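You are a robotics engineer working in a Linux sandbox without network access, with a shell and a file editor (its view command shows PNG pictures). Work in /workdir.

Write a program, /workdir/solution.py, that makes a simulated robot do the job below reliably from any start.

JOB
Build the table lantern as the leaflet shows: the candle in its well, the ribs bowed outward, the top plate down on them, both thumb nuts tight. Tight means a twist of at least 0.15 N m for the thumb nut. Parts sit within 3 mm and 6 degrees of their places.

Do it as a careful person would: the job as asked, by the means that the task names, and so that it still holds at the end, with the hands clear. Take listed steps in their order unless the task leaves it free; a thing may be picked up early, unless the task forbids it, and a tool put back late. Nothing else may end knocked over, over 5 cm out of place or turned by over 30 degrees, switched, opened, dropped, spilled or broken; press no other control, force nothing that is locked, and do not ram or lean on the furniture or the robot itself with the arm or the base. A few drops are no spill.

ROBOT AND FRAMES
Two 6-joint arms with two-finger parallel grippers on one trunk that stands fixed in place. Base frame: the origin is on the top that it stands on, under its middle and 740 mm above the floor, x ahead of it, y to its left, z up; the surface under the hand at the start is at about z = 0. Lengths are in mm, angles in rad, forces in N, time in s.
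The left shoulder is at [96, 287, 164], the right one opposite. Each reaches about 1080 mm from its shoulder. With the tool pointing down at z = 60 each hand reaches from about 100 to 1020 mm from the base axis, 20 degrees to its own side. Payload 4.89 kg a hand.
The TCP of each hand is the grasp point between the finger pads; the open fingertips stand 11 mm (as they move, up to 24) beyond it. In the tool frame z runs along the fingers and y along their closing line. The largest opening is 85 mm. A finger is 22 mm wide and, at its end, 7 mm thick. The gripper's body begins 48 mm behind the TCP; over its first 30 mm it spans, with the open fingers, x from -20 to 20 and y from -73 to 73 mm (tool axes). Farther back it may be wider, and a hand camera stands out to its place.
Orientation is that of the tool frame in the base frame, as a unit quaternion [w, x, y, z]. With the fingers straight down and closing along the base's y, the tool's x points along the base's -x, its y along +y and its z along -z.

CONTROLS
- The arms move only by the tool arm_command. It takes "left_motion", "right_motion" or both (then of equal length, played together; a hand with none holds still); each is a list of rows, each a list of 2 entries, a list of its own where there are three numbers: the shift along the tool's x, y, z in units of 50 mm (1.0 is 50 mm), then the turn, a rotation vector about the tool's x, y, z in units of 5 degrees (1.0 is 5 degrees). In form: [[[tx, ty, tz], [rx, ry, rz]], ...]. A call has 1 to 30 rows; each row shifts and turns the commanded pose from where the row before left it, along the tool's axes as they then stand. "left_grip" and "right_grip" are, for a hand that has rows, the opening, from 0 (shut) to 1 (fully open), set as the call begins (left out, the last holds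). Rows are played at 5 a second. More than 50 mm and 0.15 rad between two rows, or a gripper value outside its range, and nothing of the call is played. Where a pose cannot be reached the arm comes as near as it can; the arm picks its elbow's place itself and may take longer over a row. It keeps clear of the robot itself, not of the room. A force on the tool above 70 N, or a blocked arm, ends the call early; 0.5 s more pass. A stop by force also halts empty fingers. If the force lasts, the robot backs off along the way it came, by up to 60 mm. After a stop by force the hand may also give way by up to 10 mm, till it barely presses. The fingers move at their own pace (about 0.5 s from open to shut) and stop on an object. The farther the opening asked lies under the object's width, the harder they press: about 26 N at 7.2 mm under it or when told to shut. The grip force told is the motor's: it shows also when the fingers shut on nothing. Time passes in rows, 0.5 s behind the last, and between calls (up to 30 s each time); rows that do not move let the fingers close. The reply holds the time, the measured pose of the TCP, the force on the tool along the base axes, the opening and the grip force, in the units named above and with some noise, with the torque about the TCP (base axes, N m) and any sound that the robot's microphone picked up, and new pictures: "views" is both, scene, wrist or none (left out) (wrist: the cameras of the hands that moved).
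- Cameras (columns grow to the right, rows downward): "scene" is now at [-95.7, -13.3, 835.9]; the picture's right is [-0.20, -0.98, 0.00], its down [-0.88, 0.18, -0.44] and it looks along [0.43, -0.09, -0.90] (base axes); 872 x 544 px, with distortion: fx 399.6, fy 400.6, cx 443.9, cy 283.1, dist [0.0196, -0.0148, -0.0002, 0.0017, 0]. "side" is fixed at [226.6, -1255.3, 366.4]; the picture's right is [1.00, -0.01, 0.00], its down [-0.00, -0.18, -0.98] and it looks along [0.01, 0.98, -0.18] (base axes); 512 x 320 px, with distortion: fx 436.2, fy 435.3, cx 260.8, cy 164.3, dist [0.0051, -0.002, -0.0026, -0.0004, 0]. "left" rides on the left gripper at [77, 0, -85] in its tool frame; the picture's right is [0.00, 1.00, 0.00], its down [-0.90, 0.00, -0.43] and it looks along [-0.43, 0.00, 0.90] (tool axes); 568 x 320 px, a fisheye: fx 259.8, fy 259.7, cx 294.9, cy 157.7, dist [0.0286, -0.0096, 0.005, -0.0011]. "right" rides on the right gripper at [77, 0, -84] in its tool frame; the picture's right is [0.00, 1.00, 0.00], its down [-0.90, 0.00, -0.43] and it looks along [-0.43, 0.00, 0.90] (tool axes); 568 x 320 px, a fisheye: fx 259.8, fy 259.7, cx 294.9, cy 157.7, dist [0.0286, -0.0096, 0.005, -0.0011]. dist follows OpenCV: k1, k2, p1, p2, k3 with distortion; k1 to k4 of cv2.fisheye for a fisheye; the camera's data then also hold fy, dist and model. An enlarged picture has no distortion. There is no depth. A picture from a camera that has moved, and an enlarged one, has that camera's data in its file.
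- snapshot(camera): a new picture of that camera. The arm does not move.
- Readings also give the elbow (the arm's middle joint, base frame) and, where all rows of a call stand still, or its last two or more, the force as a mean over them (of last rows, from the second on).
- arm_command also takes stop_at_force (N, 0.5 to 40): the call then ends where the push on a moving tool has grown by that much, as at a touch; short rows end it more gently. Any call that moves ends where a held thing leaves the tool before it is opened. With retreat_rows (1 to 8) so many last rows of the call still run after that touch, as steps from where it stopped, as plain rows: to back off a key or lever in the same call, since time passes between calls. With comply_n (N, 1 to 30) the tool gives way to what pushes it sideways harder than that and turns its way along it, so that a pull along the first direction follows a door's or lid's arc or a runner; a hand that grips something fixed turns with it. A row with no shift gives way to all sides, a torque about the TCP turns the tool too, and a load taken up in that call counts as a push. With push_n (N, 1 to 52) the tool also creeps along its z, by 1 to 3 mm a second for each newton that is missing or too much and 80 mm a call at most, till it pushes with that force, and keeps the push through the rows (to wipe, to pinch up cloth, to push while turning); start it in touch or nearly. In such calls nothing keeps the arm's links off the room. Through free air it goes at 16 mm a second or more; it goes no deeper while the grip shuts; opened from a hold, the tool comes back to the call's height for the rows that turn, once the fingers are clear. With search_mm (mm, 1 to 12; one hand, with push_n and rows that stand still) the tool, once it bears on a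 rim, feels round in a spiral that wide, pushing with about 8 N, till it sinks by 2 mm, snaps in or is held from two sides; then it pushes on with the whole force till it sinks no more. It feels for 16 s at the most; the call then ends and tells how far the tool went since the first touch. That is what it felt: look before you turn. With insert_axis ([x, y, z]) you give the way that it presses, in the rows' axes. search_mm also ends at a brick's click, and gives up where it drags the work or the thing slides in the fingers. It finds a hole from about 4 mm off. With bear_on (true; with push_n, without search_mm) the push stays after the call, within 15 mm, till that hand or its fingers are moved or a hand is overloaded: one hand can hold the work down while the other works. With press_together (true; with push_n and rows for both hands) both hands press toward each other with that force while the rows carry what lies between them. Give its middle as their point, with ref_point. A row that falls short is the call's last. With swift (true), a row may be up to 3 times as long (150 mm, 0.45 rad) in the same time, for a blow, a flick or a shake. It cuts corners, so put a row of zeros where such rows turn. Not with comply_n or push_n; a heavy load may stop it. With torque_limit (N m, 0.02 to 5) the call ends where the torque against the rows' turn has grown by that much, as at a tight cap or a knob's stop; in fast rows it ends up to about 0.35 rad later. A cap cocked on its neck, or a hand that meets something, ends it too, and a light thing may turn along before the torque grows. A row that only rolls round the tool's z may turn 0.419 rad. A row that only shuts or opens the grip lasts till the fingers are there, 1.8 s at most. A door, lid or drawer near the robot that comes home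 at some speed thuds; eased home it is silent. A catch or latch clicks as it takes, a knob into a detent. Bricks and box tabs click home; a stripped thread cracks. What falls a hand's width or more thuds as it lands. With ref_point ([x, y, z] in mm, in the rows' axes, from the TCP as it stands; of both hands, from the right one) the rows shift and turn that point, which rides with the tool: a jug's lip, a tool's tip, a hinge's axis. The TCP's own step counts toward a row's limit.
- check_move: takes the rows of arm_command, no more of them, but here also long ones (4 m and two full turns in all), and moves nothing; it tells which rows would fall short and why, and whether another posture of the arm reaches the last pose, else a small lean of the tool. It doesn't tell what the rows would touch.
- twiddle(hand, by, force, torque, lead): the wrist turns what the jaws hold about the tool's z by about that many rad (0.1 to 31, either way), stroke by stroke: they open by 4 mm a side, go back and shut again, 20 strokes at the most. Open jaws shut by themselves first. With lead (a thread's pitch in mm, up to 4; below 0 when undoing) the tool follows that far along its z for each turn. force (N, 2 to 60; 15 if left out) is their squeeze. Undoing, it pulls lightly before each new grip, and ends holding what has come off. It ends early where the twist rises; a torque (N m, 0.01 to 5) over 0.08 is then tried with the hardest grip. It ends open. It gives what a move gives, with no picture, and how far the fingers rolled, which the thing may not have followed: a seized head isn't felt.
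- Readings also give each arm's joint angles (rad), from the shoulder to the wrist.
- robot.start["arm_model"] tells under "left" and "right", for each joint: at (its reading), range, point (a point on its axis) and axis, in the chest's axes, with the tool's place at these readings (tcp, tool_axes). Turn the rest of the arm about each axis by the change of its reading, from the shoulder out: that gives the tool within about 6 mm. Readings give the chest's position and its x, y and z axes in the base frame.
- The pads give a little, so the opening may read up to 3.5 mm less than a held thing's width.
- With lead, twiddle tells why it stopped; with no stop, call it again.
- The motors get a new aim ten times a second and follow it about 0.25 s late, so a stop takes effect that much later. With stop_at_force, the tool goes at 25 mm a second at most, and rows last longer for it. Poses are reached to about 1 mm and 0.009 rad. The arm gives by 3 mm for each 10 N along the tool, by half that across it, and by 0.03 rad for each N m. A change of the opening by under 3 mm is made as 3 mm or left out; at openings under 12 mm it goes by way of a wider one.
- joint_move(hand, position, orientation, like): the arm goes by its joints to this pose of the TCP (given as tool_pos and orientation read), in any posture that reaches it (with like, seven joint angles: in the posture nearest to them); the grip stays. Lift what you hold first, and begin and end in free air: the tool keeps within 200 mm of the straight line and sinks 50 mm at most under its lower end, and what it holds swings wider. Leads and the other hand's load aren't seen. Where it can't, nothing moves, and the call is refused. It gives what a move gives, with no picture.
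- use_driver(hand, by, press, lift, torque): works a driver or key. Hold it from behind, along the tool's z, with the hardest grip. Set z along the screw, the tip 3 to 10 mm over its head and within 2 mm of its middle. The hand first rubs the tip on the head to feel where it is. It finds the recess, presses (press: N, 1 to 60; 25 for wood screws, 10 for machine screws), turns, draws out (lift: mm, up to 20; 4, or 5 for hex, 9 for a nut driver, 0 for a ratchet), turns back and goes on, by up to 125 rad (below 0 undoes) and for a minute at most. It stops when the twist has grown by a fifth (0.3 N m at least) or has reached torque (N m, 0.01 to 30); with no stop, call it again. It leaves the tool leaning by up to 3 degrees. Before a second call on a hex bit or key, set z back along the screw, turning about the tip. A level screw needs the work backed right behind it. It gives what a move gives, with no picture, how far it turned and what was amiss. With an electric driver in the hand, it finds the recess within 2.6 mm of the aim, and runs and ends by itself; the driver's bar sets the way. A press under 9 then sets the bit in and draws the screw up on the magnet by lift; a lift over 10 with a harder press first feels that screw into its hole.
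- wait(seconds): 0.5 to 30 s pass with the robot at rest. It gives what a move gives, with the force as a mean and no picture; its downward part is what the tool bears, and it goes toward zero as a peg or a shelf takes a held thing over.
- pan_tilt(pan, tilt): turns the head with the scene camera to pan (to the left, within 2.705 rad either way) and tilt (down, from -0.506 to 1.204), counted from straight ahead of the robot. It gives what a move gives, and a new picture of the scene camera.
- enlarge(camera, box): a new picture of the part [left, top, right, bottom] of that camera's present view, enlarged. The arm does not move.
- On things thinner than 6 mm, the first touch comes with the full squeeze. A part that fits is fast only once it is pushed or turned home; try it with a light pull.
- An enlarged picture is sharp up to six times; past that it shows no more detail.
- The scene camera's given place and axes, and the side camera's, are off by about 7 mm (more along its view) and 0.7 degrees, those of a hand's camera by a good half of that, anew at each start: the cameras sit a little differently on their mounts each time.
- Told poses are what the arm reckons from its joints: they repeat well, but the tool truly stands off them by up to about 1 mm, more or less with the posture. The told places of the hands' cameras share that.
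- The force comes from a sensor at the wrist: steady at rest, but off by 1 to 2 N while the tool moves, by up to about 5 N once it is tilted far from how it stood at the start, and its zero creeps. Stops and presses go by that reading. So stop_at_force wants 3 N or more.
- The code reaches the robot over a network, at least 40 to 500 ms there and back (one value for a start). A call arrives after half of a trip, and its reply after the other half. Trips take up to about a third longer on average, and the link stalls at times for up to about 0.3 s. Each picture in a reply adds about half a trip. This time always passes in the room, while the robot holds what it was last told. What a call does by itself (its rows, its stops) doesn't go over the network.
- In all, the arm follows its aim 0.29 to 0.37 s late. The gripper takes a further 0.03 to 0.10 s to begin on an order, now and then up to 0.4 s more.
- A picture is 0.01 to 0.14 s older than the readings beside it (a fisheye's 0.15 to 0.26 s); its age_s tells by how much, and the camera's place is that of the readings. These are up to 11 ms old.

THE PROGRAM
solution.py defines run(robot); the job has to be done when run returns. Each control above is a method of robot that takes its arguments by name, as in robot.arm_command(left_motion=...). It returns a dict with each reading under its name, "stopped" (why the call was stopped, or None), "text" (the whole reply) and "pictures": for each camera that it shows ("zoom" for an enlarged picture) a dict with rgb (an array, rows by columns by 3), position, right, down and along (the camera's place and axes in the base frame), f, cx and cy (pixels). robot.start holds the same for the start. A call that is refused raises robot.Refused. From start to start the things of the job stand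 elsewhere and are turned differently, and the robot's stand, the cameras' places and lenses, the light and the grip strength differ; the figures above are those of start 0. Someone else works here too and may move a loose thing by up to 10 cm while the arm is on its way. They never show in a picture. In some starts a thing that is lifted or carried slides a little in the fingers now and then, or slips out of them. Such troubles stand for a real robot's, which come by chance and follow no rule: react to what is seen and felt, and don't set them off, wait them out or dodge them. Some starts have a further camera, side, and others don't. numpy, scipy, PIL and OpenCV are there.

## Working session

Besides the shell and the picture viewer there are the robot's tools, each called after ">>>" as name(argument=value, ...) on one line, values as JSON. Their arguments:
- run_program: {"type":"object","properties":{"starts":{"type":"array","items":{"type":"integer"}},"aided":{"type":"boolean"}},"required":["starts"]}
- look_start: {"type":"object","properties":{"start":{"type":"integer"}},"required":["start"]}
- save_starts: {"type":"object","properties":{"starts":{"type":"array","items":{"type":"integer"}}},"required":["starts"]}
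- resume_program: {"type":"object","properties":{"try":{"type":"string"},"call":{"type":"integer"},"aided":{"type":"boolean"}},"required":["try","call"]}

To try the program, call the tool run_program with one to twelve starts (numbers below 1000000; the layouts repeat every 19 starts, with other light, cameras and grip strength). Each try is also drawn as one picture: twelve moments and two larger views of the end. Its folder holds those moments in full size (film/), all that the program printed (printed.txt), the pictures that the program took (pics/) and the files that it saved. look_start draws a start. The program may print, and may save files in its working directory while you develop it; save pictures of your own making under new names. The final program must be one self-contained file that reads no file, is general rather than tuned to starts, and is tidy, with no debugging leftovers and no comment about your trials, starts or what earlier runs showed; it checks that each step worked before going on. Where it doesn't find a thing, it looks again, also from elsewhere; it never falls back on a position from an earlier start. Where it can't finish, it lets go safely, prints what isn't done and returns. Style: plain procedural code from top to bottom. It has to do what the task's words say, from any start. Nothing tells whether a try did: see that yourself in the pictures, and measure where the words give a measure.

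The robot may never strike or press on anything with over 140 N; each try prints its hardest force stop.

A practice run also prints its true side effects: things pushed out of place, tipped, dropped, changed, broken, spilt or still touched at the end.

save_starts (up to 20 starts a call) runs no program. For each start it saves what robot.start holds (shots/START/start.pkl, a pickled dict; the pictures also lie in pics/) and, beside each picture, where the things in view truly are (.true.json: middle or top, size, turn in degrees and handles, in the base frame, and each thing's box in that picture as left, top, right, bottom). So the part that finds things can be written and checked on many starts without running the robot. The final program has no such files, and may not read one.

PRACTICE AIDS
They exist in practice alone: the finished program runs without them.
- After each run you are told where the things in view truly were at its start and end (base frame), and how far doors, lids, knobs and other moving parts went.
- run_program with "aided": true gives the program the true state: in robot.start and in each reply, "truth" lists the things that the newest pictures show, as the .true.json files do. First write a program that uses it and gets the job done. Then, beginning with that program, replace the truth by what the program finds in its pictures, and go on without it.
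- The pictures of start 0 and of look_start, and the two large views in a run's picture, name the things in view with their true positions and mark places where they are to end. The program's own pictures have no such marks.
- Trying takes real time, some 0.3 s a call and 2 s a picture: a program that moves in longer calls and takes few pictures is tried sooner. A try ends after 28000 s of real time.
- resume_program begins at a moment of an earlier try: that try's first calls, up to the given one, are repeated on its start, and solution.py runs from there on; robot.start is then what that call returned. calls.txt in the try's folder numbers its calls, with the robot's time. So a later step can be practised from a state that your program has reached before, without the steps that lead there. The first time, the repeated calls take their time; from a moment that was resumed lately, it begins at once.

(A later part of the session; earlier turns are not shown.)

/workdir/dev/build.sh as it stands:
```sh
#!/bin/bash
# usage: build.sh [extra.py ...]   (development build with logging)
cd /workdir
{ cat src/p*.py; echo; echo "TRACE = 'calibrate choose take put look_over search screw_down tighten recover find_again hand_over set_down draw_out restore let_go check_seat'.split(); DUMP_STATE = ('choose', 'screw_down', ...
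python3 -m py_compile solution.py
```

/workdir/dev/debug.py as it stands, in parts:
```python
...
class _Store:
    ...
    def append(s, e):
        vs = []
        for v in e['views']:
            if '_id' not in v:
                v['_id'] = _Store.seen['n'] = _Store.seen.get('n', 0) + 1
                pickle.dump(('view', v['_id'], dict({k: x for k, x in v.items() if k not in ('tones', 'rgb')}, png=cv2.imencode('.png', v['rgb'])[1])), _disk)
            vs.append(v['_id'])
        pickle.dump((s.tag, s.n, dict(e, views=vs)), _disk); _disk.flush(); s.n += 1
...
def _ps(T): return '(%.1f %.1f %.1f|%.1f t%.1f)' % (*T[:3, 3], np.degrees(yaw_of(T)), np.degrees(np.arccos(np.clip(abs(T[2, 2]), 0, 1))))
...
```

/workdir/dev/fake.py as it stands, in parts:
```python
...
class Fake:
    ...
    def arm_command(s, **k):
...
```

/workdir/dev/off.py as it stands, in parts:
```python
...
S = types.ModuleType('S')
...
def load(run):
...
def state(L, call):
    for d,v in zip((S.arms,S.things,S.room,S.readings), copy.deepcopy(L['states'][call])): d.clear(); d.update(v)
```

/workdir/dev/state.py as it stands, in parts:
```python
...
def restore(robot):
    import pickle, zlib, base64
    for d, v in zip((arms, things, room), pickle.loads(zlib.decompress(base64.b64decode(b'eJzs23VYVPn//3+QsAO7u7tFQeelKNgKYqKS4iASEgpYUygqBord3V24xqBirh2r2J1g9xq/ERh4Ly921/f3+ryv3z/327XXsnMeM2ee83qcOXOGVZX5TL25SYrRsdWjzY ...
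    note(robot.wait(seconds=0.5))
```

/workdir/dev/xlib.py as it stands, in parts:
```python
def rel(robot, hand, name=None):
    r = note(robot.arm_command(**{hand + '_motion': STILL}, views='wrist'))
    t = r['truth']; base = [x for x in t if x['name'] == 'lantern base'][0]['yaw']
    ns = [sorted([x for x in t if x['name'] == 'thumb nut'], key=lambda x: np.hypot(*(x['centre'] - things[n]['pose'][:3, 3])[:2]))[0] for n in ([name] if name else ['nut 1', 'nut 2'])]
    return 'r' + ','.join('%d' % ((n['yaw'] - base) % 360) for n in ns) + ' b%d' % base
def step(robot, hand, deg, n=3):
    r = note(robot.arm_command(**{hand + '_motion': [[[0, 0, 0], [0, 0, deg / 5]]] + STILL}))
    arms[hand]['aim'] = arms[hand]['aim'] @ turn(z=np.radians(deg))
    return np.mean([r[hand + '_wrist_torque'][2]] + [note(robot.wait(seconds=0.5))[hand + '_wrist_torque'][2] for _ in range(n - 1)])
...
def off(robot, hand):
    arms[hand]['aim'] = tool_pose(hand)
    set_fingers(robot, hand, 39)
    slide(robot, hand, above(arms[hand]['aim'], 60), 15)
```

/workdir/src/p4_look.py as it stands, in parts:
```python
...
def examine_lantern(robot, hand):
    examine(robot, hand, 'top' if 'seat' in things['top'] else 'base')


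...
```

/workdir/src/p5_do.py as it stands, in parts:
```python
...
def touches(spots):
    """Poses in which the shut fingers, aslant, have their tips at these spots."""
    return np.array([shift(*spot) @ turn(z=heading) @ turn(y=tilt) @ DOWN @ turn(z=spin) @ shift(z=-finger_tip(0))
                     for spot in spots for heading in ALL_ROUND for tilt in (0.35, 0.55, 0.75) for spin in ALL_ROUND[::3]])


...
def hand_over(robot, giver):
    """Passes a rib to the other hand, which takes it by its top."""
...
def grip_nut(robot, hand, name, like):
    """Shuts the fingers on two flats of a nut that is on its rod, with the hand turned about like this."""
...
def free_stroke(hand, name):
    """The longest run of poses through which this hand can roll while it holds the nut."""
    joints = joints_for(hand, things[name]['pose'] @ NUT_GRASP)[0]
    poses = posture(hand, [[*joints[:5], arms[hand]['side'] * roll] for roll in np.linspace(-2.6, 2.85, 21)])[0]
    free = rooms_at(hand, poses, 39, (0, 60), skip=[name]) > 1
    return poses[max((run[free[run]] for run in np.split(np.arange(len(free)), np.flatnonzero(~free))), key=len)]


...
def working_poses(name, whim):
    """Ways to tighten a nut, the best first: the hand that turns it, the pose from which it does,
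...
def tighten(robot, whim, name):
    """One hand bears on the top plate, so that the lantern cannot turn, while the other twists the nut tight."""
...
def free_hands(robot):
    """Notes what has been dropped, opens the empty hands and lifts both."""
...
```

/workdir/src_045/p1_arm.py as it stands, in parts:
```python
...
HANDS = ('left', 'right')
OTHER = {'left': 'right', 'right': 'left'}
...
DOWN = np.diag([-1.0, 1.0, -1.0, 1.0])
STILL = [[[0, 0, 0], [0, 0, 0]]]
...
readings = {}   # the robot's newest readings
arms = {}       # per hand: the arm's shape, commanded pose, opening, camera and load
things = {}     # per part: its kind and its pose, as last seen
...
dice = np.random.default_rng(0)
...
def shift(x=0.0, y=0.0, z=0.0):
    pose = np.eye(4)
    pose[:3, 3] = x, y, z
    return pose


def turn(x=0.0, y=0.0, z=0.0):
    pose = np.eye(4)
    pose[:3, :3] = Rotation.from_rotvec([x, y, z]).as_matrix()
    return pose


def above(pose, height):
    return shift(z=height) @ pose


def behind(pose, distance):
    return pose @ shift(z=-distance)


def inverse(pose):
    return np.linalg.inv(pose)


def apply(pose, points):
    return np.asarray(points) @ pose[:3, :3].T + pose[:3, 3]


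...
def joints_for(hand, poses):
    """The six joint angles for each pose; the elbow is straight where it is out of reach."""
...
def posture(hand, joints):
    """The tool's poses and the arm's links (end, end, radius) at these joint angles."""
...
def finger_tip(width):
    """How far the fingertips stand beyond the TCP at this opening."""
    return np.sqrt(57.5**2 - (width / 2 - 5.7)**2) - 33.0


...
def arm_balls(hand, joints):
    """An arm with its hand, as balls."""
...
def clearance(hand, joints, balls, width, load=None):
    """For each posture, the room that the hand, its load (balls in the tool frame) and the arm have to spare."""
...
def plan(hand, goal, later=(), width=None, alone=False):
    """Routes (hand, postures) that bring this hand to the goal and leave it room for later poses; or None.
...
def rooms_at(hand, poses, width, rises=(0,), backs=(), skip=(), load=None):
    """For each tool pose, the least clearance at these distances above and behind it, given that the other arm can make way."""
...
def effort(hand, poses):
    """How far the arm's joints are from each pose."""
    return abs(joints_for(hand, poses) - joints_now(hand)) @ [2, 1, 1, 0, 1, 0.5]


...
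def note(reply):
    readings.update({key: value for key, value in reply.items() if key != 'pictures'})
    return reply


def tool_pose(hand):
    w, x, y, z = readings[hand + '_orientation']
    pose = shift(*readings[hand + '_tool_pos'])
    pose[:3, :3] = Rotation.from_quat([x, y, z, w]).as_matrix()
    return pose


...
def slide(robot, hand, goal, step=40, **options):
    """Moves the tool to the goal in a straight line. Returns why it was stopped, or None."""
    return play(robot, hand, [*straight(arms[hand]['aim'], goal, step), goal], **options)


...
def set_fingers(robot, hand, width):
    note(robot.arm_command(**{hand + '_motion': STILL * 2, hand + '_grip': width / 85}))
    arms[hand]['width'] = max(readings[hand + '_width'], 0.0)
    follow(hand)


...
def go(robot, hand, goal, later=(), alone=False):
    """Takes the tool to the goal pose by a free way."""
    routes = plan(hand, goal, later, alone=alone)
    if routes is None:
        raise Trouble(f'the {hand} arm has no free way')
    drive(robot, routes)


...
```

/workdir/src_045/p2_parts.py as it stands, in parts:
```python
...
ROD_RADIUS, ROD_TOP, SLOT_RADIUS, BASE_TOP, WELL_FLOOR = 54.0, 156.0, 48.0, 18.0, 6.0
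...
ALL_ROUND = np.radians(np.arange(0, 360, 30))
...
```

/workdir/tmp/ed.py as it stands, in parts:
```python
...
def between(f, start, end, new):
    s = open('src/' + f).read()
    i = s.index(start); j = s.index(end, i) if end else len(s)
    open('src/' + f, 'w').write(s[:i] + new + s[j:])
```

```bash
cd /workdir; python3 dev/t32.py 055 050 051 2>&1 | head; ls runs | sed -n '/^04[7-9]\|^05/p' | tr '\n' ' '; for r in 050 051 053; do echo; echo == $r; head -c 1500 runs/${r}_*/printed.txt; done
```

```text
055_start159 A total 2147 z0 early [148.51 148.68] late [148.27 148.68] | B total 2160 z0 early [148.67 148.84] late [148.68 148.80]
055_start173 A total 2160 z0 early [148.53 148.70] late [148.30 148.70] | B total 2153 z0 early [148.68 148.84] late [148.67 148.78]
055_start174 A total 2160 z0 early [148.55 148.55] late [148.30 148.72] | B total 2160 z0 early [148.73 148.89] late [148.73 148.77]
055_start175 A total 2148 z0 early [148.50 148.67] late [148.27 148.67] | B total 2145 z0 early [148.72 148.88] late [148.72 148.77]
047_start159 048_start159 049_start159 050_start159 051_start159 052_start159 053_start159 054_start159 055_start159 055_start173 055_start174 055_start175 056_start159 057_start159 058_start159 059_start159 
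== 050
start z [149.0, 164.0] rel 89 base -33 5.45
149.2 rolled 5.45 False z [148.0, 163.0] rel 146 base -34
148.3 rolled 5.45 False z [147.0, 162.0] rel 206 base -34
147.5 rolled 5.45 False z [147.0, 162.0] rel 266 base -34
146.7 rolled 5.45 False z [146.0, 161.0] rel 326 base -34
146.3 rolled 5.45 False z [145.0, 160.0] rel 27 base -34
145.3 rolled 5.45 False z [145.0, 160.0] rel 86 base -34
145.0 rolled 5.45 False z [144.0, 159.0] rel 146 base -34
144.1 rolled 0.92 True z [144.0, 159.0] rel 105 base -33
    3 0.08 z [144.0, 159.0] rel 105 base -36
    3 0.07 z [144.0, 159.0] rel 105 base -39
    3 0.06 z [144.0, 159.0] rel 105 base -42
    3 0.05 z [144.0, 159.0] rel 105 base -45
    -3 -0.05 z [144.0, 159.0] rel 105 base -42
    -3 -0.05 z [144.0, 159.0] rel 105 base -39
    -3 -0.06 z [144.0, 159.0] rel 106 base -37
    -3 -0.04 z [144.0, 159.0] rel 106 base -34
    -3 -0.02 z [144.0, 159.0] rel 107 base -32
    -3 -0.03 z [144.0, 159.0] rel 107 base -29

== 051
before 152:0.00 r107 b-29 -3 | 153:0.02 r107 b-29 | 156:-0.06 r110 b-29 | 159:-0.05 r113 b-29 | 162:-0.03 r116 b-29 | 165:0.03 r119 b-29 | 168:-0.02 r122 b-29 | 171:0.00 r125 b-29
before 171:-0.02 r125 b-29 2 | 141:0.03 r125 b-29 | 139:0.03 r123 b-29 | 137:0.02 r121 b-29 | 135:0.03 r119 b-29 | 133:0.06 r117 b-29 | 131:0.06 r115 b-29 | 129:0.05 r113 b-29 | 127:0.09 r111 b-29 | 125:0.10 r109 b-29 | 123:0.11 r107 b-29 | 121:0.13 r105 b-29 | 119:0.15 r103 b-29 | 117:0.13 r102 b-29 | 115:0.17 r100 b-29 | 113:0.17 r98 b-29 | 111:0.20 r96 b-29 | 109:0.20 r94 b-29 | 107:0.21 r92 b-29 | 105:0.20 r91 b-29 | 103:0.22 r89 b-29 | 102:0.28 r89 b-29 | 99:0.24 r89 b-29 | 97:0.21 r89 b-29 | 95:0.18 r89 b-29 | 93:0.19 r89 b-29
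before 93:0.00 r89 b-29 -2 | 164:0.03 r89 b-29 | 166:-0.17 r90 b-29 | 168:-0.15 r91 b-29 | 170:-0.15 r93 b-29 | 172:-0.18 r95 b-29 | 174:-0.16 r97 b-29 | 176:-0.14 r99 b-29 | 178:-0.15 r101 b-29 | -180:-0.11 r103 b-29 | -177:-0.10 r105 b-29 | -176:-0.11 r107 b-29 | -174:-0.09 r109 b-29 | -172:-0.07 r111 b-29 | -170:-0.04 r112 b-28 | -168:-0.03 r115 b-29
before -168:-0.01 r115 b-29 3 | 161:0.01 r115 b-29 | 158:0.09 r112 b-29 | 155:0.11 r109 b-29 | 152:0.13 r106 b-29 | 150:0.14 r103 b-29 | 146:0.16 r100 b-29 | 144:0.19 r98 b-29 | 140:0.19 r95 b-29 | 138:0.20 r93 b-29 | 134:0.21 r90 b-29 | 132:0.26 r90 b-29 | 128:0.23 r90 b-29 | 125:0.19 r90 b-29 | 123:0.16 r90 b-29 | 119:0.14 r90 b-29

== 053
noise [0.02 0.02 0.01 0.03 0.02 0.02 0.02 0.03 0.03 0.03]
0 [0.2, 0.1, 0.1] [0.12 0.14 0.11 0.1 ] [0.15 0.13 0.12 0.12] [-0.13 -0.1  -0.11 -0.09] [-0.09 -0.09 -0.07 -0.07] r100 b-29 r104 b-28
25 [-1.5, -2.1, 10.4] [0.15 0.15 0.15 0.14] [0.18 0.17 0.17 0.17] [-0.08 -0.08 -0.07 -0.07] [-0.11 -0.11 -0.1  -0.1 ] r101 b-28 r104 b-28
0 [1.0, 0.0, 0.2] [0.17 0.15 0.14 0.14] [0.15 0.14 0.14 0.12] [-0.12 -0.11 -0.1  -0.09] [-0.06 -0.06 -0.07 -0.05] r99 b-28 r104 b-28
-15 [3.2, -2.6, -5.8] [0.13 0.12 0.12 0.11] [0.15 0.14 0.14 0.13] [-0.13 -0.11 -0.11 -0.1 ] [-0.1 -0.1 -0.1 -0.1] r101 b-28 r104 b-28
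0 [3.1, -2.4, -5.1] [0.13 0.12 0.1  0.1 ] [0.09 0.07 0.07 0.07] [-0.15 -0.14 -0.13 -0.13] [-0.14 -0.14 -0.13 -0.13] r99 b-28 r104 b-28
```

```bash
cd /workdir; tail -1 runs/059_start159/log.txt; cat dev/off.py; cat dev/t33.py; cat tmp/ed.py; sed -n 1,60p src/p4_look.py
```

```text
 723 1396 end; real 277 cpu 2 MB 101
import sys, pickle, glob, cv2, numpy as np, time, types
np.set_printoptions(suppress=True, precision=2, linewidth=200)
S = types.ModuleType('S')
src = ''.join(open(f).read() for f in sorted(glob.glob('/workdir/src/p*.py')))
exec(compile(src, 'src', 'exec'), S.__dict__)
sys.path.insert(0, '/workdir/dev')
from mont import montage
def load(run):
    L = pickle.load(open(glob.glob(f'/workdir/runs/{run}*')[0] + '/log.pkl', 'rb'))
    stream = glob.glob(f'/workdir/runs/{run}*')[0] + '/log.stream'
    if 'fits' not in L:
        L['fits'], L['spots'], V = [], [], {}
        with open(stream, 'rb') as f:
            while f.peek(1):
                tag, n, e = pickle.load(f)
                if tag == 'view': e['rgb'] = cv2.imdecode(e.pop('png'), 1); V[n] = e
                else: e['views'] = [V[i] for i in e['views']]; L[tag].append(e)
    for k in ('arms', 'room', 'things'):
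        getattr(S, k).clear(); getattr(S, k).update(L[k])
    return L
def use(e):
    for h in S.HANDS: S.arms[h]['mount'] = e['mount'][h]
    if 'room' in e:
        S.room.clear(); S.room.update({k: (dict(v) if isinstance(v, dict) else np.copy(v)) for k, v in e['room'].items()})
def ps(T): return '(%.1f %.1f %.1f|%.1f t%.1f)' % (*T[:3, 3], np.degrees(S.yaw_of(T)), np.degrees(np.arccos(np.clip(abs(T[2, 2]), 0, 1))))
def show(m): return ' '.join('%.2f(%d %d|%d)' % (s, *p[:2, 3], np.degrees(S.yaw_of(p))) for s, p in m)
def draw(view, kind, pose, balls=np.zeros((0, 4)), size=568):
    im = np.ascontiguousarray(view['rgb'][..., ::-1]); k = size / im.shape[1]
    im = cv2.resize(im, None, fx=k, fy=k, interpolation=cv2.INTER_CUBIC)
    f = S.find_edges(view, S.eye_of(view), S.EDGES[kind], pose, balls, 0.6)
    if f is not None:
        px = S.project(view, S.apply(pose, f[0])); ok = f[4] & (abs(((px - f[1]) * f[2]).sum(1) / f[3]) < 0.3)
        for p, o in zip(px, ok): cv2.circle(im, tuple(np.round(((p + 0.5) * k - 0.5) * 16).astype(int)), 20, (0, 255, 0) if o else (0, 0, 255), -1, cv2.LINE_AA, 4)
    return im
import copy
def state(L, call):
    for d,v in zip((S.arms,S.things,S.room,S.readings), copy.deepcopy(L['states'][call])): d.clear(); d.update(v)
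import sys; sys.path.insert(0,'/workdir/dev')
from off import *
import pickle,glob
def hand_points(width):
    pts=[]
    for lo,hi in S.hand_boxes(width):
        g=np.stack(np.meshgrid(*[np.linspace(a,b,int((b-a)/8)+2) for a,b in zip(lo,hi)]),-1).reshape(-1,3)
        pts.append(g[((g==lo)|(g==hi)).any(1)])
    return S.with_radius(np.vstack(pts),0)
HP=hand_points(39)
for run in sys.argv[1:]:
    L=pickle.load(open(glob.glob(f'/workdir/runs/{run}*')[0]+'/log.pkl','rb'))
    for d,v in zip((S.arms,S.things,S.room),(L['arms'],L['things'],L['room'])): d.clear(); d.update(v)
    for h in S.HANDS: S.arms[h]['width']=39
    for name in ('nut 1','nut 2'):
        nut,top=S.things[name]['pose'],S.things['top']['pose']; side=np.sign((S.inverse(top)@nut)[0,3])
        out=[]
        for spot in ((28,28),(24,34),(20,40),(32,36)):
            best=(-99,)
            spots=S.apply(top,[[side*spot[0],y*spot[1],6] for y in (-1,1)])
            rests=np.array([S.shift(*p)@S.turn(z=hd)@S.turn(y=t)@S.DOWN@S.turn(z=sp)@S.shift(z=-S.finger_tip(0)) for p in spots for hd in S.ALL_ROUND for t in (0.55,0.75,0.95) for sp in S.ALL_ROUND[::3]])
            grips=np.array([S.level(nut)@S.turn(z=-y)@S.NUT_GRASP for y in S.ALL_ROUND])
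            for hand in S.HANDS:
                other=S.OTHER[hand]
                alone=S.rooms_at(other,S.above(rests,6),0,(0,25,200)); free=S.above(rests[alone>2],6)
                if not len(free): continue
                joints=S.joints_for(other,free); rolls=S.wrist_roll(hand,grips)
                sp=[]
                for g,p in zip(grips,S.joints_for(hand,grips)):
                    links=S.posture(hand,p)[1]
                    balls=np.vstack([S.beads(a[0],b[0],r,30) for a,b,r in links[1:]]+[S.placed(g,HP)])
                    sp.append(S.clearance(other,joints,balls,0))
                sp=np.array(sp); sp=np.min([np.roll(sp,-k,0) for k in range(0,3)],0)
                sp[(rolls<-2.8)|(rolls>1.8)|(S.rooms_at(hand,grips,39,(3,60),skip=[name])<0)]=-99
                i,j=np.unravel_index(sp.argmax(),sp.shape)
                best=max(best,(round(sp.max()),hand,(S.inverse(top)@free[j])[:3,2].round(1).tolist()))
            out.append((spot,best))
        print(run,name,out)
import re
def sub(f, a, b, n=1):
    s = open('src/' + f).read()
    assert s.count(a) >= 1, (f, a)
    assert n == 0 or s.count(a) == n, (f, a, s.count(a))
    open('src/' + f, 'w').write(s.replace(a, b))
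def between(f, start, end, new):
    s = open('src/' + f).read()
    i = s.index(start); j = s.index(end, i) if end else len(s)
    open('src/' + f, 'w').write(s[:i] + new + s[j:])
# ---------------------------------------------------------------- looking round

LIKELY = {'base': 1.0, 'top': 1.3, 'rib': 1.0, 'candle': 1.4, 'nut': 1.4}   # a find's pattern score plus twice its edge share
SURE = {'base': 0.45, 'top': 0.45, 'rib': 0.4, 'candle': 0.4, 'nut': 0.5}   # the share of edges that confirms it from close by
LOOKOUTS = [(300, 300), (300, -300), (130, 230), (480, 330), (300, 480), (170, 0), (450, -330), (420, 0), (150, -250)]


def get_ready(robot):
    """Learns the arms and cameras from the first readings, and lifts both hands."""
    note(robot.start)
    for hand in HANDS:
        picture = robot.start['pictures'][hand]
        mount = inverse(tool_pose(hand)) @ camera_pose(picture)
        arms[hand] = arm_shape(robot.start, hand)
        arms[hand].update({'aim': tool_pose(hand), 'width': 85.0, 'load': None, 'mishaps': 0, 'lens': picture,
                           'mount': mount, 'told mount': mount})
    balls = np.vstack([arm_balls(hand, joints_now(hand)) for hand in HANDS])
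    room['walls'] = np.maximum((balls[:, :2] + balls[:, 3:]).max(0) - 10, [570, 530])
    room['floor'] = 200.0
    room['fixed'] = {'mast': np.vstack([beads([-10, 0, 0], [-10, 0, 50], 72, 30), beads([-20, 0, 70], [-110, 0, 840], 45, 30)])}
    for hand in HANDS:
        aim = arms[hand]['aim']
        slide(robot, hand, shift(z=max(380 - aim[2, 3], 0)) @ aim, **{hand + '_grip': 1.0})


def viewpoint(point, height, yaw, aside):
    """The tool's pose, fingers down at this height, from which its camera sees the point well clear of the fingers."""
    depth = height + 85 - point[2]
    return shift(point[0], point[1], height) @ turn(z=yaw) @ shift(77 - 0.38 * depth, aside * depth) @ DOWN


def look_over(robot, point, height, earlier=()):
    """Takes a hand, an empty one if it can, to where it sees the point from above,
    and from another side than the earlier views did. Returns that hand, or None."""
    poses = np.array([viewpoint(point, height + more, yaw, aside) for more in (0, 70) for yaw in ALL_ROUND for aside in (0, 0.5, -0.5)])
    seen = unit(np.array([point - UP] + [eye_of(view)[:3, 3] for view in earlier]) - point)
    options = []
    for hand in HANDS:
        eyes, balls = (poses @ arms[hand]['mount'])[:, :3, 3], obstacles(hand)
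        ways = unit(eyes - point)
        fresh = cdist(ways, seen).min(1).clip(0, 0.55)
        blocked = (link_gap(eyes, point + 40 * ways, balls[None, :, :3]) < balls[:, 3]).any(1)
        spare = rooms_at(hand, poses, arms[hand]['width'], load=load_balls(hand))
        merits = (np.minimum(spare, 30) / 10 + 30 * fresh + 40 * ways[:, 2] - 8 * blocked + dice.random(len(poses))
                  - effort(hand, poses) - poses[:, 2, 3] / 30 - 20 * bool(arms[hand]['load']))
        options += [(merits[index], hand, poses[index]) for index in np.flatnonzero((spare > 5) & (fresh > 0.15))]
    for _, hand, pose in sorted(options, key=lambda option: -option[0])[:8]:
        routes = plan(hand, pose)
        if routes:
            drive(robot, routes)
            return hand
    return None


def first_looks(robot):
    """Pictures ahead and back from where the hands stand, to find the walls and the leaflets."""
    views = [snapshot(robot, hand) for hand in HANDS]
    map_room(views)
    for hand in HANDS:
        for roll in (2.7, -2.7, 2.0, -2.0, 1.4, -1.4):
```

```bash
cd /workdir; cp -r src src_059; cat > tmp/e60.py <<'E'
import sys; sys.path.insert(0,'tmp')
from ed import *
between('p5_do.py','def touches(spots):','def hand_over(','')
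between('p5_do.py','def working_poses(','def tighten(','''def working_poses(name, whim):
    """Ways to tighten a nut, the best first: the hand that turns it, the poses of its stroke,
    and the pose in which the other hand's shut fingers, aslant, stand just over a corner of the base."""
    base = things['base']['pose']
    rests = np.array([base @ turn(z=corner) @ shift(60, 0, BASE_TOP + 18) @ turn(z=heading) @ turn(y=tilt) @ DOWN @ turn(z=spin)
                      for corner in np.radians([60, 120, 240, 300]) for heading in (0, 0.25, -0.25) for tilt in (0.55, 0.75, 0.95)
                      for spin in ALL_ROUND[::3]]) @ shift(z=-finger_tip(0))
    levers = np.linalg.norm(apply(inverse(things[name]['pose']), (rests @ shift(z=finger_tip(0)))[:, :3, 3])[:, :2], axis=1)
    options = []
    for hand in HANDS:
        other, stroke = OTHER[hand], free_stroke(hand, name)
        alone = rooms_at(other, rests, 0, backs=(30, 60, 100))
        free = np.flatnonzero(alone > 3)
        joints = joints_for(other, [rests[free], behind(rests[free], 100)])
        spare = np.array([clearance(other, joints, arm_balls(hand, each), 0).reshape(2, -1).min(0) for each in joints_for(hand, stroke)])
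        for first in range(len(stroke) - 8):
            gaps = spare[first:first + 9].min(0)
            merits = gaps.clip(0, 40) / 2 + alone[free].clip(0, 10) + levers[free] / 3 - effort(other, rests[free]) + 3 * whim * dice.normal(size=len(free))
            options += [(merits[k], hand, stroke[first:first + 9], rests[free[k]]) for k in np.flatnonzero(gaps > 5)]
    return [option[1:] for option in sorted(options, key=lambda option: -option[0])]


''')
E
python3 tmp/e60.py; cat > dev/t34.py <<'E'
import sys; sys.path.insert(0,'/workdir/dev')
from off import *
for d in sorted(sum([glob.glob(f'/workdir/runs/{r}*') for r in sys.argv[1:]],[])):
    try: L=pickle.load(open(d+'/log.pkl','rb'))
    except Exception: continue
    ti=[(int(l.split()[0]), l.split(None,4)[-1].strip()) for l in open(d+'/log.txt') if ' tighten ' in l]
    out=[]
    for c,name in ti[:1]:
      for name in ('nut 1','nut 2'):
        state(L,c); t=time.time()
        for h in S.HANDS: S.arms[h]['width']=39
        o=S.working_poses(name,0)
        if not o: out.append('NONE'); continue
        hand,stroke,rest=o[0]; other=S.OTHER[hand]
        tip=(rest@S.shift(z=S.finger_tip(0)))[:3,3]
        S.arms[other]['width']=0
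        r1=S.plan(other,S.behind(rest,100),[rest]); ok=False
        if r1:
            for h,route in r1:
                if route: S.arms[h]['aim']=S.posture(h,route[-1])[0][0]
            ok=bool(S.plan(hand,S.above(stroke[0],60),stroke[::2],alone=True))
        out.append('%d %s lever %d tilt %d plan %s %s %.1fs'%(len(o),hand,np.hypot(*(tip-S.things[name]['pose'][:3,3])[:2]),np.degrees(np.arccos(-rest[2,2])),bool(r1),ok,time.time()-t))
    if out: print(d[-12:],' | '.join(out))
E
python3 dev/t34.py 044 046
```

```text
044_start143 260 left lever 98 tilt 42 plan True True 2.3s | 234 left lever 98 tilt 54 plan True True 1.9s
044_start144 312 right lever 57 tilt 54 plan True True 2.2s | 390 left lever 98 tilt 42 plan True True 2.2s
044_start145 117 left lever 57 tilt 54 plan True True 1.9s | 156 left lever 98 tilt 54 plan True True 1.9s
044_start146 169 left lever 98 tilt 42 plan True True 1.8s | 117 left lever 57 tilt 42 plan True True 1.8s
044_start147 249 left lever 98 tilt 42 plan True True 2.0s | 214 left lever 98 tilt 42 plan True True 1.9s
044_start150 208 left lever 57 tilt 54 plan True True 2.0s | 260 left lever 98 tilt 42 plan True True 2.0s
044_start162 234 left lever 98 tilt 42 plan True True 2.3s | 260 right lever 98 tilt 42 plan True True 2.2s
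044_start163 390 right lever 98 tilt 54 plan True True 2.2s | 312 right lever 57 tilt 54 plan True True 2.4s
044_start164 169 left lever 98 tilt 42 plan True True 2.0s | 122 left lever 57 tilt 54 plan True True 1.8s
044_start165 234 right lever 98 tilt 42 plan True True 1.9s | 169 right lever 57 tilt 54 plan True True 1.9s
044_start166 214 left lever 98 tilt 54 plan True True 1.9s | 254 left lever 98 tilt 42 plan True True 1.9s
046_start152 195 right lever 98 tilt 42 plan True True 5.4s | 247 left lever 98 tilt 42 plan True True 2.2s
046_start153 260 left lever 98 tilt 42 plan True True 2.0s | 228 left lever 98 tilt 42 plan True True 2.0s
046_start154 328 left lever 98 tilt 42 plan True True 2.5s | 375 left lever 98 tilt 42 plan True True 2.5s
046_start158 130 left lever 98 tilt 42 plan True True 1.7s | 130 right lever 98 tilt 42 plan True True 2.0s
046_start159 377 left lever 98 tilt 42 plan True False 4.9s | 278 left lever 98 tilt 42 plan True True 5.6s
046_start171 260 left lever 98 tilt 42 plan True True 2.2s | 195 right lever 98 tilt 42 plan True True 2.4s
046_start172 338 left lever 98 tilt 42 plan True True 2.2s | 293 left lever 98 tilt 42 plan True True 2.1s
```

```bash
cd /workdir; python3 - <<'E'
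s=open('dev/t34.py').read()
i=s.index("        r1=S.plan(other"); j=s.index("        out.append('%d %s lever")
s=s[:i]+"""        r1=S.plan(hand,S.above(stroke[0],60),stroke[::2]); ok=False
        if r1:
            for h,route in r1:
                if route: S.arms[h]['aim']=S.posture(h,route[-1])[0][0]
            ok=bool(S.plan(other,S.behind(rest,100),[rest],alone=True))
"""+s[j:]
open('dev/t35.py','w').write(s)
E
python3 dev/t35.py 044 046 | sed 's/ lever [0-9]* tilt [0-9]*//g'
```

```text
044_start143 260 left plan True True 2.5s | 234 left plan True True 2.3s
044_start144 312 right plan True True 2.5s | 390 left plan True True 2.8s
044_start145 117 left plan True True 2.8s | 156 left plan True True 2.5s
044_start146 169 left plan True True 2.3s | 117 left plan True True 2.7s
044_start147 249 left plan True True 2.2s | 214 left plan True True 2.3s
044_start150 208 left plan True True 2.7s | 260 left plan True True 2.6s
044_start162 234 left plan True True 2.1s | 260 right plan True True 2.5s
044_start163 390 right plan True True 2.3s | 312 right plan True True 2.3s
044_start164 169 left plan True True 2.5s | 122 left plan True True 2.3s
044_start165 234 right plan True True 2.2s | 169 right plan True True 2.1s
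044_start166 214 left plan True True 2.3s | 254 left plan True True 2.3s
046_start152 195 right plan True True 4.4s | 247 left plan True True 2.7s
046_start153 260 left plan True True 1.9s | 228 left plan True True 1.9s
046_start154 328 left plan True True 2.2s | 375 left plan True True 2.7s
046_start158 130 left plan True True 2.1s | 130 right plan True True 2.1s
046_start159 377 left plan True True 8.4s | 278 left plan True True 5.4s
046_start171 260 left plan True True 2.1s | 195 right plan True True 2.5s
046_start172 338 left plan True True 2.5s | 293 left plan True True 2.0s
```

```bash
cd /workdir; cat > dev/x24.py <<'E'

def num(robot, hand, name): return int(rel(robot, hand, name).split()[0][1:])
def low_brace(robot, name):
    for hand in HANDS: set_fingers(robot, hand, 39)
    hand, stroke, rest = working_poses(name, 0)[0]; other = OTHER[hand]
    set_fingers(robot, other, 0)
    go(robot, hand, above(stroke[0], 60), stroke[::2]); examine_lantern(robot, hand)
    go(robot, other, behind(rest, 100), [rest], alone=True)
    slide(robot, other, rest, 15)
    print(slide(robot, other, above(rest, -20), 2, stop_at_force=5)[:20], _ps(tool_pose(other)))
    slide(robot, other, above(arms[other]['aim'], -9), 1); print(readings[other + '_ft_force'])
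    return hand, other, stroke
def pressed_turn(robot, hand, name, grip, deg, push=50):
    grip_nut(robot, hand, name, grip); set_fingers(robot, hand, 30)
    slide(robot, hand, above(arms[hand]['aim'], -9), 1.5, stop_at_force=3)
    set_fingers(robot, hand, 0)
    r = note(robot.arm_command(**{hand + '_motion': STILL * 6 + [[[0, 0, 0], [0, 0, np.sign(deg)]]] * (abs(deg) // 5) + STILL * 2}, push_n=push))
    print('   pressed %d T %.2f w %.1f' % (deg, r[hand + '_wrist_torque'][2], r[hand + '_width']), rel(robot, hand), r[OTHER[hand] + '_ft_force'], [l for l in r['text'].split('\n') if not l.startswith(('left', 'right', 'chest', 'head', 'clock'))] or '')
    arms[hand]['aim'] = tool_pose(hand)
    slide(robot, hand, above(arms[hand]['aim'], 1))
    off(robot, hand); examine_lantern(robot, hand)
def probe(robot, hand, name, grip, degs):
    grip_nut(robot, hand, name, grip); line = ['zero %.2f' % step(robot, hand, 0, 2)]
    for d in degs:
        t = step(robot, hand, d, 1); n = num(robot, hand, name)
        z = [x for x in readings['truth'] if x['name'] == 'thumb nut']; z = min(z, key=lambda x: np.hypot(*(x['centre'] - things[name]['pose'][:3, 3])[:2]))['centre'][2]
        line.append('%d:%.2f%s' % (n, t, '^' if z > 151 else ''))
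    print(*line); off(robot, hand); examine_lantern(robot, hand)
def run(robot):
    restore(robot)
    for h in HANDS: arms[h]['aim'] = tool_pose(h)
    h = min(HANDS, key=lambda h: np.linalg.norm(arms[h]['aim'][:3, 3] - things['nut 2']['pose'][:3, 3])); off(robot, h)
    for name, turns in (('nut 2', (70, 45, 35, 45, 45)), ('nut 1', (45, 45, 45, 45))):
        hand, other, stroke = low_brace(robot, name); grip = stroke[2]
        print(name, rel(robot, hand))
        for deg in turns:
            pressed_turn(robot, hand, name, grip, deg)
            probe(robot, hand, name, grip, (3, 3, 3, -3, -3, -3))
        if name == 'nut 2':
            pressed_turn(robot, hand, name, stroke[7], -70); pressed_turn(robot, hand, name, stroke[7], -55)
            probe(robot, hand, name, stroke[7], [-4] * 12)
        slide(robot, other, above(arms[other]['aim'], 12), 4); slide(robot, other, behind(arms[other]['aim'], 100), 20); free_hands(robot)
E
dev/build.sh dev/state.py dev/xlib.py dev/x24.py
```

```text
(no output)
```

>>> resume_program(try="046_start159", call=672, aided=true)

```text
start 159: the program ran to its end; ended at 1850 s after 390 calls; force stops 0; side effects: none; picture: runs/060_start159/film.png
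truly, at the start (base frame, mm): lantern base middle [272.0, 78.0, 78.0], turned -34.0 degrees; electric candle middle [563.0, 390.0, 35.0], turned -177.0 degrees; lantern rib middle [320.0, 226.0, 75.0], turned 90.0 degrees; lantern rib middle [365.0, 226.0, 75.0], turned 90.0 degrees; lantern rib middle [410.0, 226.0, 75.0], turned 90.0 degrees; lantern rib middle [320.0, -127.0, 75.0], turned -90.0 degrees; lantern rib middle [365.0, -127.0, 75.0], turned -90.0 degrees; lantern rib middle [410.0, -127.0, 75.0], turned -90.0 degrees; top plate middle [464.0, -337.0, 24.0], turned -52.0 degrees; thumb nut middle [358.0, 322.0, 8.0], turned 111.0 degrees; thumb nut middle [420.0, 328.0, 8.0], turned 50.0 degrees; leaflet middle [605.0, 56.0, 133.0], turned -87.0 degrees; axle cap middle [390.0, -470.0, 9.0], turned -90.0 degrees
truly, at the end (base frame, mm): lantern base middle [280.0, 78.0, 78.0], turned -60.0 degrees; electric candle middle [280.0, 78.0, 41.0], turned 102.0 degrees; lantern rib middle [327.0, 105.0, 75.0], turned 30.0 degrees; lantern rib middle [280.0, 133.0, 75.0], turned 89.0 degrees; lantern rib middle [327.0, 51.0, 75.0], turned -30.0 degrees; lantern rib middle [233.0, 51.0, 75.0], turned -151.0 degrees; lantern rib middle [233.0, 106.0, 75.0], turned 150.0 degrees; lantern rib middle [280.0, 24.0, 75.0], turned -90.0 degrees; top plate middle [279.0, 78.0, 162.0], turned -60.0 degrees; thumb nut middle [253.0, 125.0, 151.0], turned 42.0 degrees; thumb nut middle [307.0, 32.0, 151.0], turned -50.0 degrees; leaflet middle [605.0, 56.0, 133.0], turned -87.0 degrees
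stopped in row 8 (ri (206.6 43.2 42.7|-139.4 t43.1)
[2.2, -1.1, 23.3]
nut 2 r198,82 b-34
   pressed 70 T 0.32 w 25.3 r196,16 b-37 [2.2, 0.8, 0.2] 
zero 0.03 13:0.08 10:0.07 7:0.09 10:-0.02 13:-0.02 16:-0.01
   pressed 45 T 0.44 w 25.6 r196,357 b-41 [1.6, 0.1, 0.2] 
zero 0.04 354:0.08 351:0.09 348:0.07 351:0.00 354:-0.01 357:-0.01
   pressed 35 T 0.50 w 25.3 r195,326 b-43 [1.8, 0.3, 0.3] 
zero 0.03 325:0.09 324:0.10 322:0.12 325:-0.03 328:0.00 331:-0.01
   pressed 45 T 0.39 w 25.3 r195,288 b-46 [2.1, 0.0, 0.5] 
zero 0.05 289:0.13 287:0.11 288:0.14 288:-0.04 289:-0.02 289:-0.03
   pressed 45 T 0.45 w 25.6 r196,265 b-50 [2.3, 0.1, 0.2] 
zero 0.04 265:0.13 265:0.12 265:0.12 265:-0.03 265:-0.04 265:-0.03
   pressed -70 T -0.42 w 25.3 r196,276 b-49 [2.2, 0.3, 0.4] 
   pressed -55 T -0.38 w 25.3 r197,327 b-47 [2.1, 0.1, 0.1] 
zero 0.03 330:-0.01 334:-0.01 338:0.00 342:-0.02 346:-0.01 350:-0.01 354:0.00 358:-0.01 2:0.00 6:-0.01 10:0.01 14:0.00
stopped in row 7 (le (369.3 100.7 42.8|-166.2 t42.8)
[-5.5, -2.0, 33.8]
nut 1 r197,14 b-46
   pressed 45 T 0.40 w 25.3 r185,12 b-48 [0.3, -3.1, 2.9] 
zero 0.06 185:0.21 183:0.24 182:0.23 182:-0.04 183:-0.10 184:-0.09
   pressed 45 T 0.29 w 25.3 r141,12 b-49 [0.3, -3.3, 1.5] 
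zero 0.08 140:0.11 140:0.17 140:0.15 140:0.01 140:-0.03 140:-0.03
   pressed 45 T 0.45 w 25.6 r104,10 b-53 [0.7, -3.7, 1.2] 
zero -0.01 105:0.16 104:0.14 104:0.16 104:-0.03 104:0.00 105:-0.04
   pressed 45 T 0.54 w 25.6 r101,10 b-59 [0.7, -3.5, 1.1] 
zero 0.09 102:0.13 102:0.11 101:0.11 102:-0.01 101:0.00 102:-0.03
```

```bash
cd /workdir; tail -1 runs/060_start159/log.txt; python3 - <<'E'
s=open('dev/x24.py').read()
i=s.index("def pressed_turn"); j=s.index("def probe")
s=s[:i]+'''def pressed_turn(robot, hand, name, grip, deg, depth=18):
    grip_nut(robot, hand, name, grip); set_fingers(robot, hand, 30)
    slide(robot, hand, above(arms[hand]['aim'], -9), 1.5, stop_at_force=3)
    set_fingers(robot, hand, 0)
    r = note(robot.arm_command(**{hand + '_motion': [[[0, 0, depth / 6 / 50], [0, 0, 0]]] * 6 + STILL * 2})); f = r[hand + '_ft_force'][2]
    r = note(robot.arm_command(**{hand + '_motion': [[[0, 0, 0], [0, 0, np.sign(deg)]]] * (abs(deg) // 5) + STILL * 2}))
    print('   pressed %d F %.0f %.0f T %.2f w %.1f' % (deg, f, r[hand + '_ft_force'][2], r[hand + '_wrist_torque'][2], r[hand + '_width']), rel(robot, hand), r[OTHER[hand] + '_ft_force'], [l[:150] for l in r['text'].split('\\n') if not l.startswith(('left', 'right', 'chest', 'head', 'clock'))] or '')
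    r = note(robot.arm_command(**{hand + '_motion': [[[0, 0, -(depth + 1) / 4 / 50], [0, 0, 0]]] * 4 + STILL}))
    off(robot, hand); examine_lantern(robot, hand)
'''+s[j:]
s=s.replace("(('nut 2', (70, 45, 35, 45, 45)), ('nut 1', (45, 45, 45, 45)))","(('nut 2', (100, 45, 20, 20, 45, 45)), ('nut 1', (60, 25, 45, 45)))")
i=s.index("        if name == 'nut 2':"); j=s.index("        slide(robot, other, above(arms[other]['aim'], 12)")
s=s[:i]+s[j:]
s=s.replace("(3, 3, 3, -3, -3, -3)","(3, 3, -3, -3, -3)")
open('dev/x25.py','w').write(s)
E
dev/build.sh dev/state.py dev/xlib.py dev/x25.py
```

```text
1062 1850 end; real 1899 cpu 13 MB 116
```

>>> resume_program(try="046_start159", call=672, aided=true)

```text
start 159: the program ran to its end; ended at 1816 s after 368 calls; force stops 0; side effects: none; picture: runs/061_start159/film.png
truly, at the start (base frame, mm): lantern base middle [272.0, 78.0, 78.0], turned -34.0 degrees; electric candle middle [563.0, 390.0, 35.0], turned -177.0 degrees; lantern rib middle [320.0, 226.0, 75.0], turned 90.0 degrees; lantern rib middle [365.0, 226.0, 75.0], turned 90.0 degrees; lantern rib middle [410.0, 226.0, 75.0], turned 90.0 degrees; lantern rib middle [320.0, -127.0, 75.0], turned -90.0 degrees; lantern rib middle [365.0, -127.0, 75.0], turned -90.0 degrees; lantern rib middle [410.0, -127.0, 75.0], turned -90.0 degrees; top plate middle [464.0, -337.0, 24.0], turned -52.0 degrees; thumb nut middle [358.0, 322.0, 8.0], turned 111.0 degrees; thumb nut middle [420.0, 328.0, 8.0], turned 50.0 degrees; leaflet middle [605.0, 56.0, 133.0], turned -87.0 degrees; axle cap middle [390.0, -470.0, 9.0], turned -90.0 degrees
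truly, at the end (base frame, mm): lantern base middle [285.0, 92.0, 78.0], turned -55.0 degrees; electric candle middle [286.0, 91.0, 41.0], turned 105.0 degrees; lantern rib middle [330.0, 123.0, 75.0], turned 34.0 degrees; lantern rib middle [280.0, 146.0, 75.0], turned 95.0 degrees; lantern rib middle [335.0, 69.0, 75.0], turned -26.0 degrees; lantern rib middle [241.0, 61.0, 75.0], turned -146.0 degrees; lantern rib middle [236.0, 115.0, 75.0], turned 154.0 degrees; lantern rib middle [290.0, 38.0, 75.0], turned -85.0 degrees; top plate middle [285.0, 92.0, 162.0], turned -55.0 degrees; thumb nut middle [254.0, 136.0, 151.0], turned 115.0 degrees; thumb nut middle [316.0, 48.0, 151.0], turned -172.0 degrees; leaflet middle [605.0, 56.0, 133.0], turned -87.0 degrees
stopped in row 8 (ri (206.4 42.8 42.6|-139.6 t43.1)
[2.2, -0.8, 23.3]
nut 2 r198,82 b-34
   pressed 100 F 46 44 T 0.47 w 25.9 r197,1 b-39 [2.2, 0.8, 1.0] 
zero 0.05 358:0.09 355:0.10 357:-0.05 1:-0.02 3:0.00
   pressed 45 F 42 46 T 0.49 w 25.6 r196,331 b-42 [1.6, 0.5, 0.7] 
zero 0.04 327:0.12 325:0.08 327:-0.01 330:-0.01 332:0.00
   pressed 20 F 46 46 T 0.38 w 25.0 r196,314 b-43 [2.2, 0.5, 0.7] 
zero 0.02 313:0.12 312:0.07 315:-0.02 318:-0.01 321:-0.02
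   pressed 20 F 46 46 T 0.36 w 25.3 r195,303 b-47 [2.2, 0.3, 0.8] 
zero 0.01 303:0.10 302:0.11 303:-0.02 304:-0.02 307:-0.01
   pressed 45 F 46 46 T 0.54 w 25.6 r195,270 b-49 [2.2, 0.1, 0.9] 
zero 0.04 270:0.14 270:0.12 270:-0.08 271:-0.04 271:-0.03
   pressed 45 F 46 46 T 0.52 w 25.6 r195,238 b-51 [2.4, 0.4, 0.8] 
zero 0.04 240:0.15 239:0.15 241:-0.10 240:-0.03 241:-0.05
stopped in row 8 (ri (367.5 106.5 42.4|-170.9 t42.8)
[-3.8, -2.7, 27.6]
nut 1 r197,241 b-51
   pressed 60 F 50 47 T 0.48 w 25.9 r183,241 b-51 [0.4, 0.3, 0.9] 
zero 0.02 184:0.24 184:0.11 184:-0.10 184:-0.10 184:-0.08
   pressed 25 F 47 50 T 0.32 w 25.6 r181,242 b-53 [0.8, 0.1, 0.6] 
zero 0.04 180:0.23 180:0.30 180:-0.08 181:-0.14 181:-0.08
   pressed 45 F 49 46 T 0.46 w 25.6 r178,243 b-54 [0.4, -0.1, 0.4] 
zero 0.07 177:0.22 177:0.27 177:-0.08 177:-0.08 178:-0.10
   pressed 45 F 47 47 T 0.45 w 25.6 r170,243 b-55 [0.7, 0.1, 0.9] 
zero -0.01 169:0.28 169:0.25 170:-0.08 170:-0.16 170:-0.07
```

```bash
cd /workdir; for r in 060 061; do echo == $r; grep "fit#" runs/${r}_start159/log.txt | awk '{k=$4; gsub(/[(|]/," "); if(k=="nut"){n=$8; c=$1; if(c!=lc) printf "%s n%s ", c, n; lc=c} else printf "t%s ", $8} END{print ""}' | fold -w 230; done; tail -1 runs/061_start159/log.txt
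```

```text
== 060
t138.0 688 n144.6 t137.9 700 n144.3 t138.0 720 n144.4 t137.9 734 n144.4 t137.8 754 n144.0 t137.9 766 n144.0 t137.9 786 n144.3 t137.9 798 n143.7 t137.9 818 n144.0 t137.9 831 n144.1 t138.0 851 n144.3 t137.9 863 n144.2 t137.9 875 n14
4.3 t138.0 t137.8 926 n144.2 t138.0 938 n144.0 t137.7 958 n144.2 t138.0 970 n144.3 t137.9 991 n144.4 t138.0 1003 n144.1 t137.7 1024 n144.3 t138.1 1036 n144.1 t137.9 
== 061
t138.1 688 n144.6 t138.0 701 n144.3 t138.1 721 n144.5 t138.2 735 n144.6 t137.9 756 n144.2 t137.9 770 n143.9 t137.8 790 n144.1 t137.9 803 n143.8 t137.9 822 n144.2 t138.0 835 n144.2 t138.1 854 n144.2 t138.1 867 n144.0 t138.1 t137.8 
904 n144.5 t137.7 918 n144.2 t137.5 939 n144.5 t137.6 952 n144.2 t137.7 970 n144.6 t137.6 983 n144.4 t137.5 1003 n144.4 t137.5 1016 n144.2 t137.5 
1040 1816 end; real 1740 cpu 12 MB 116
```

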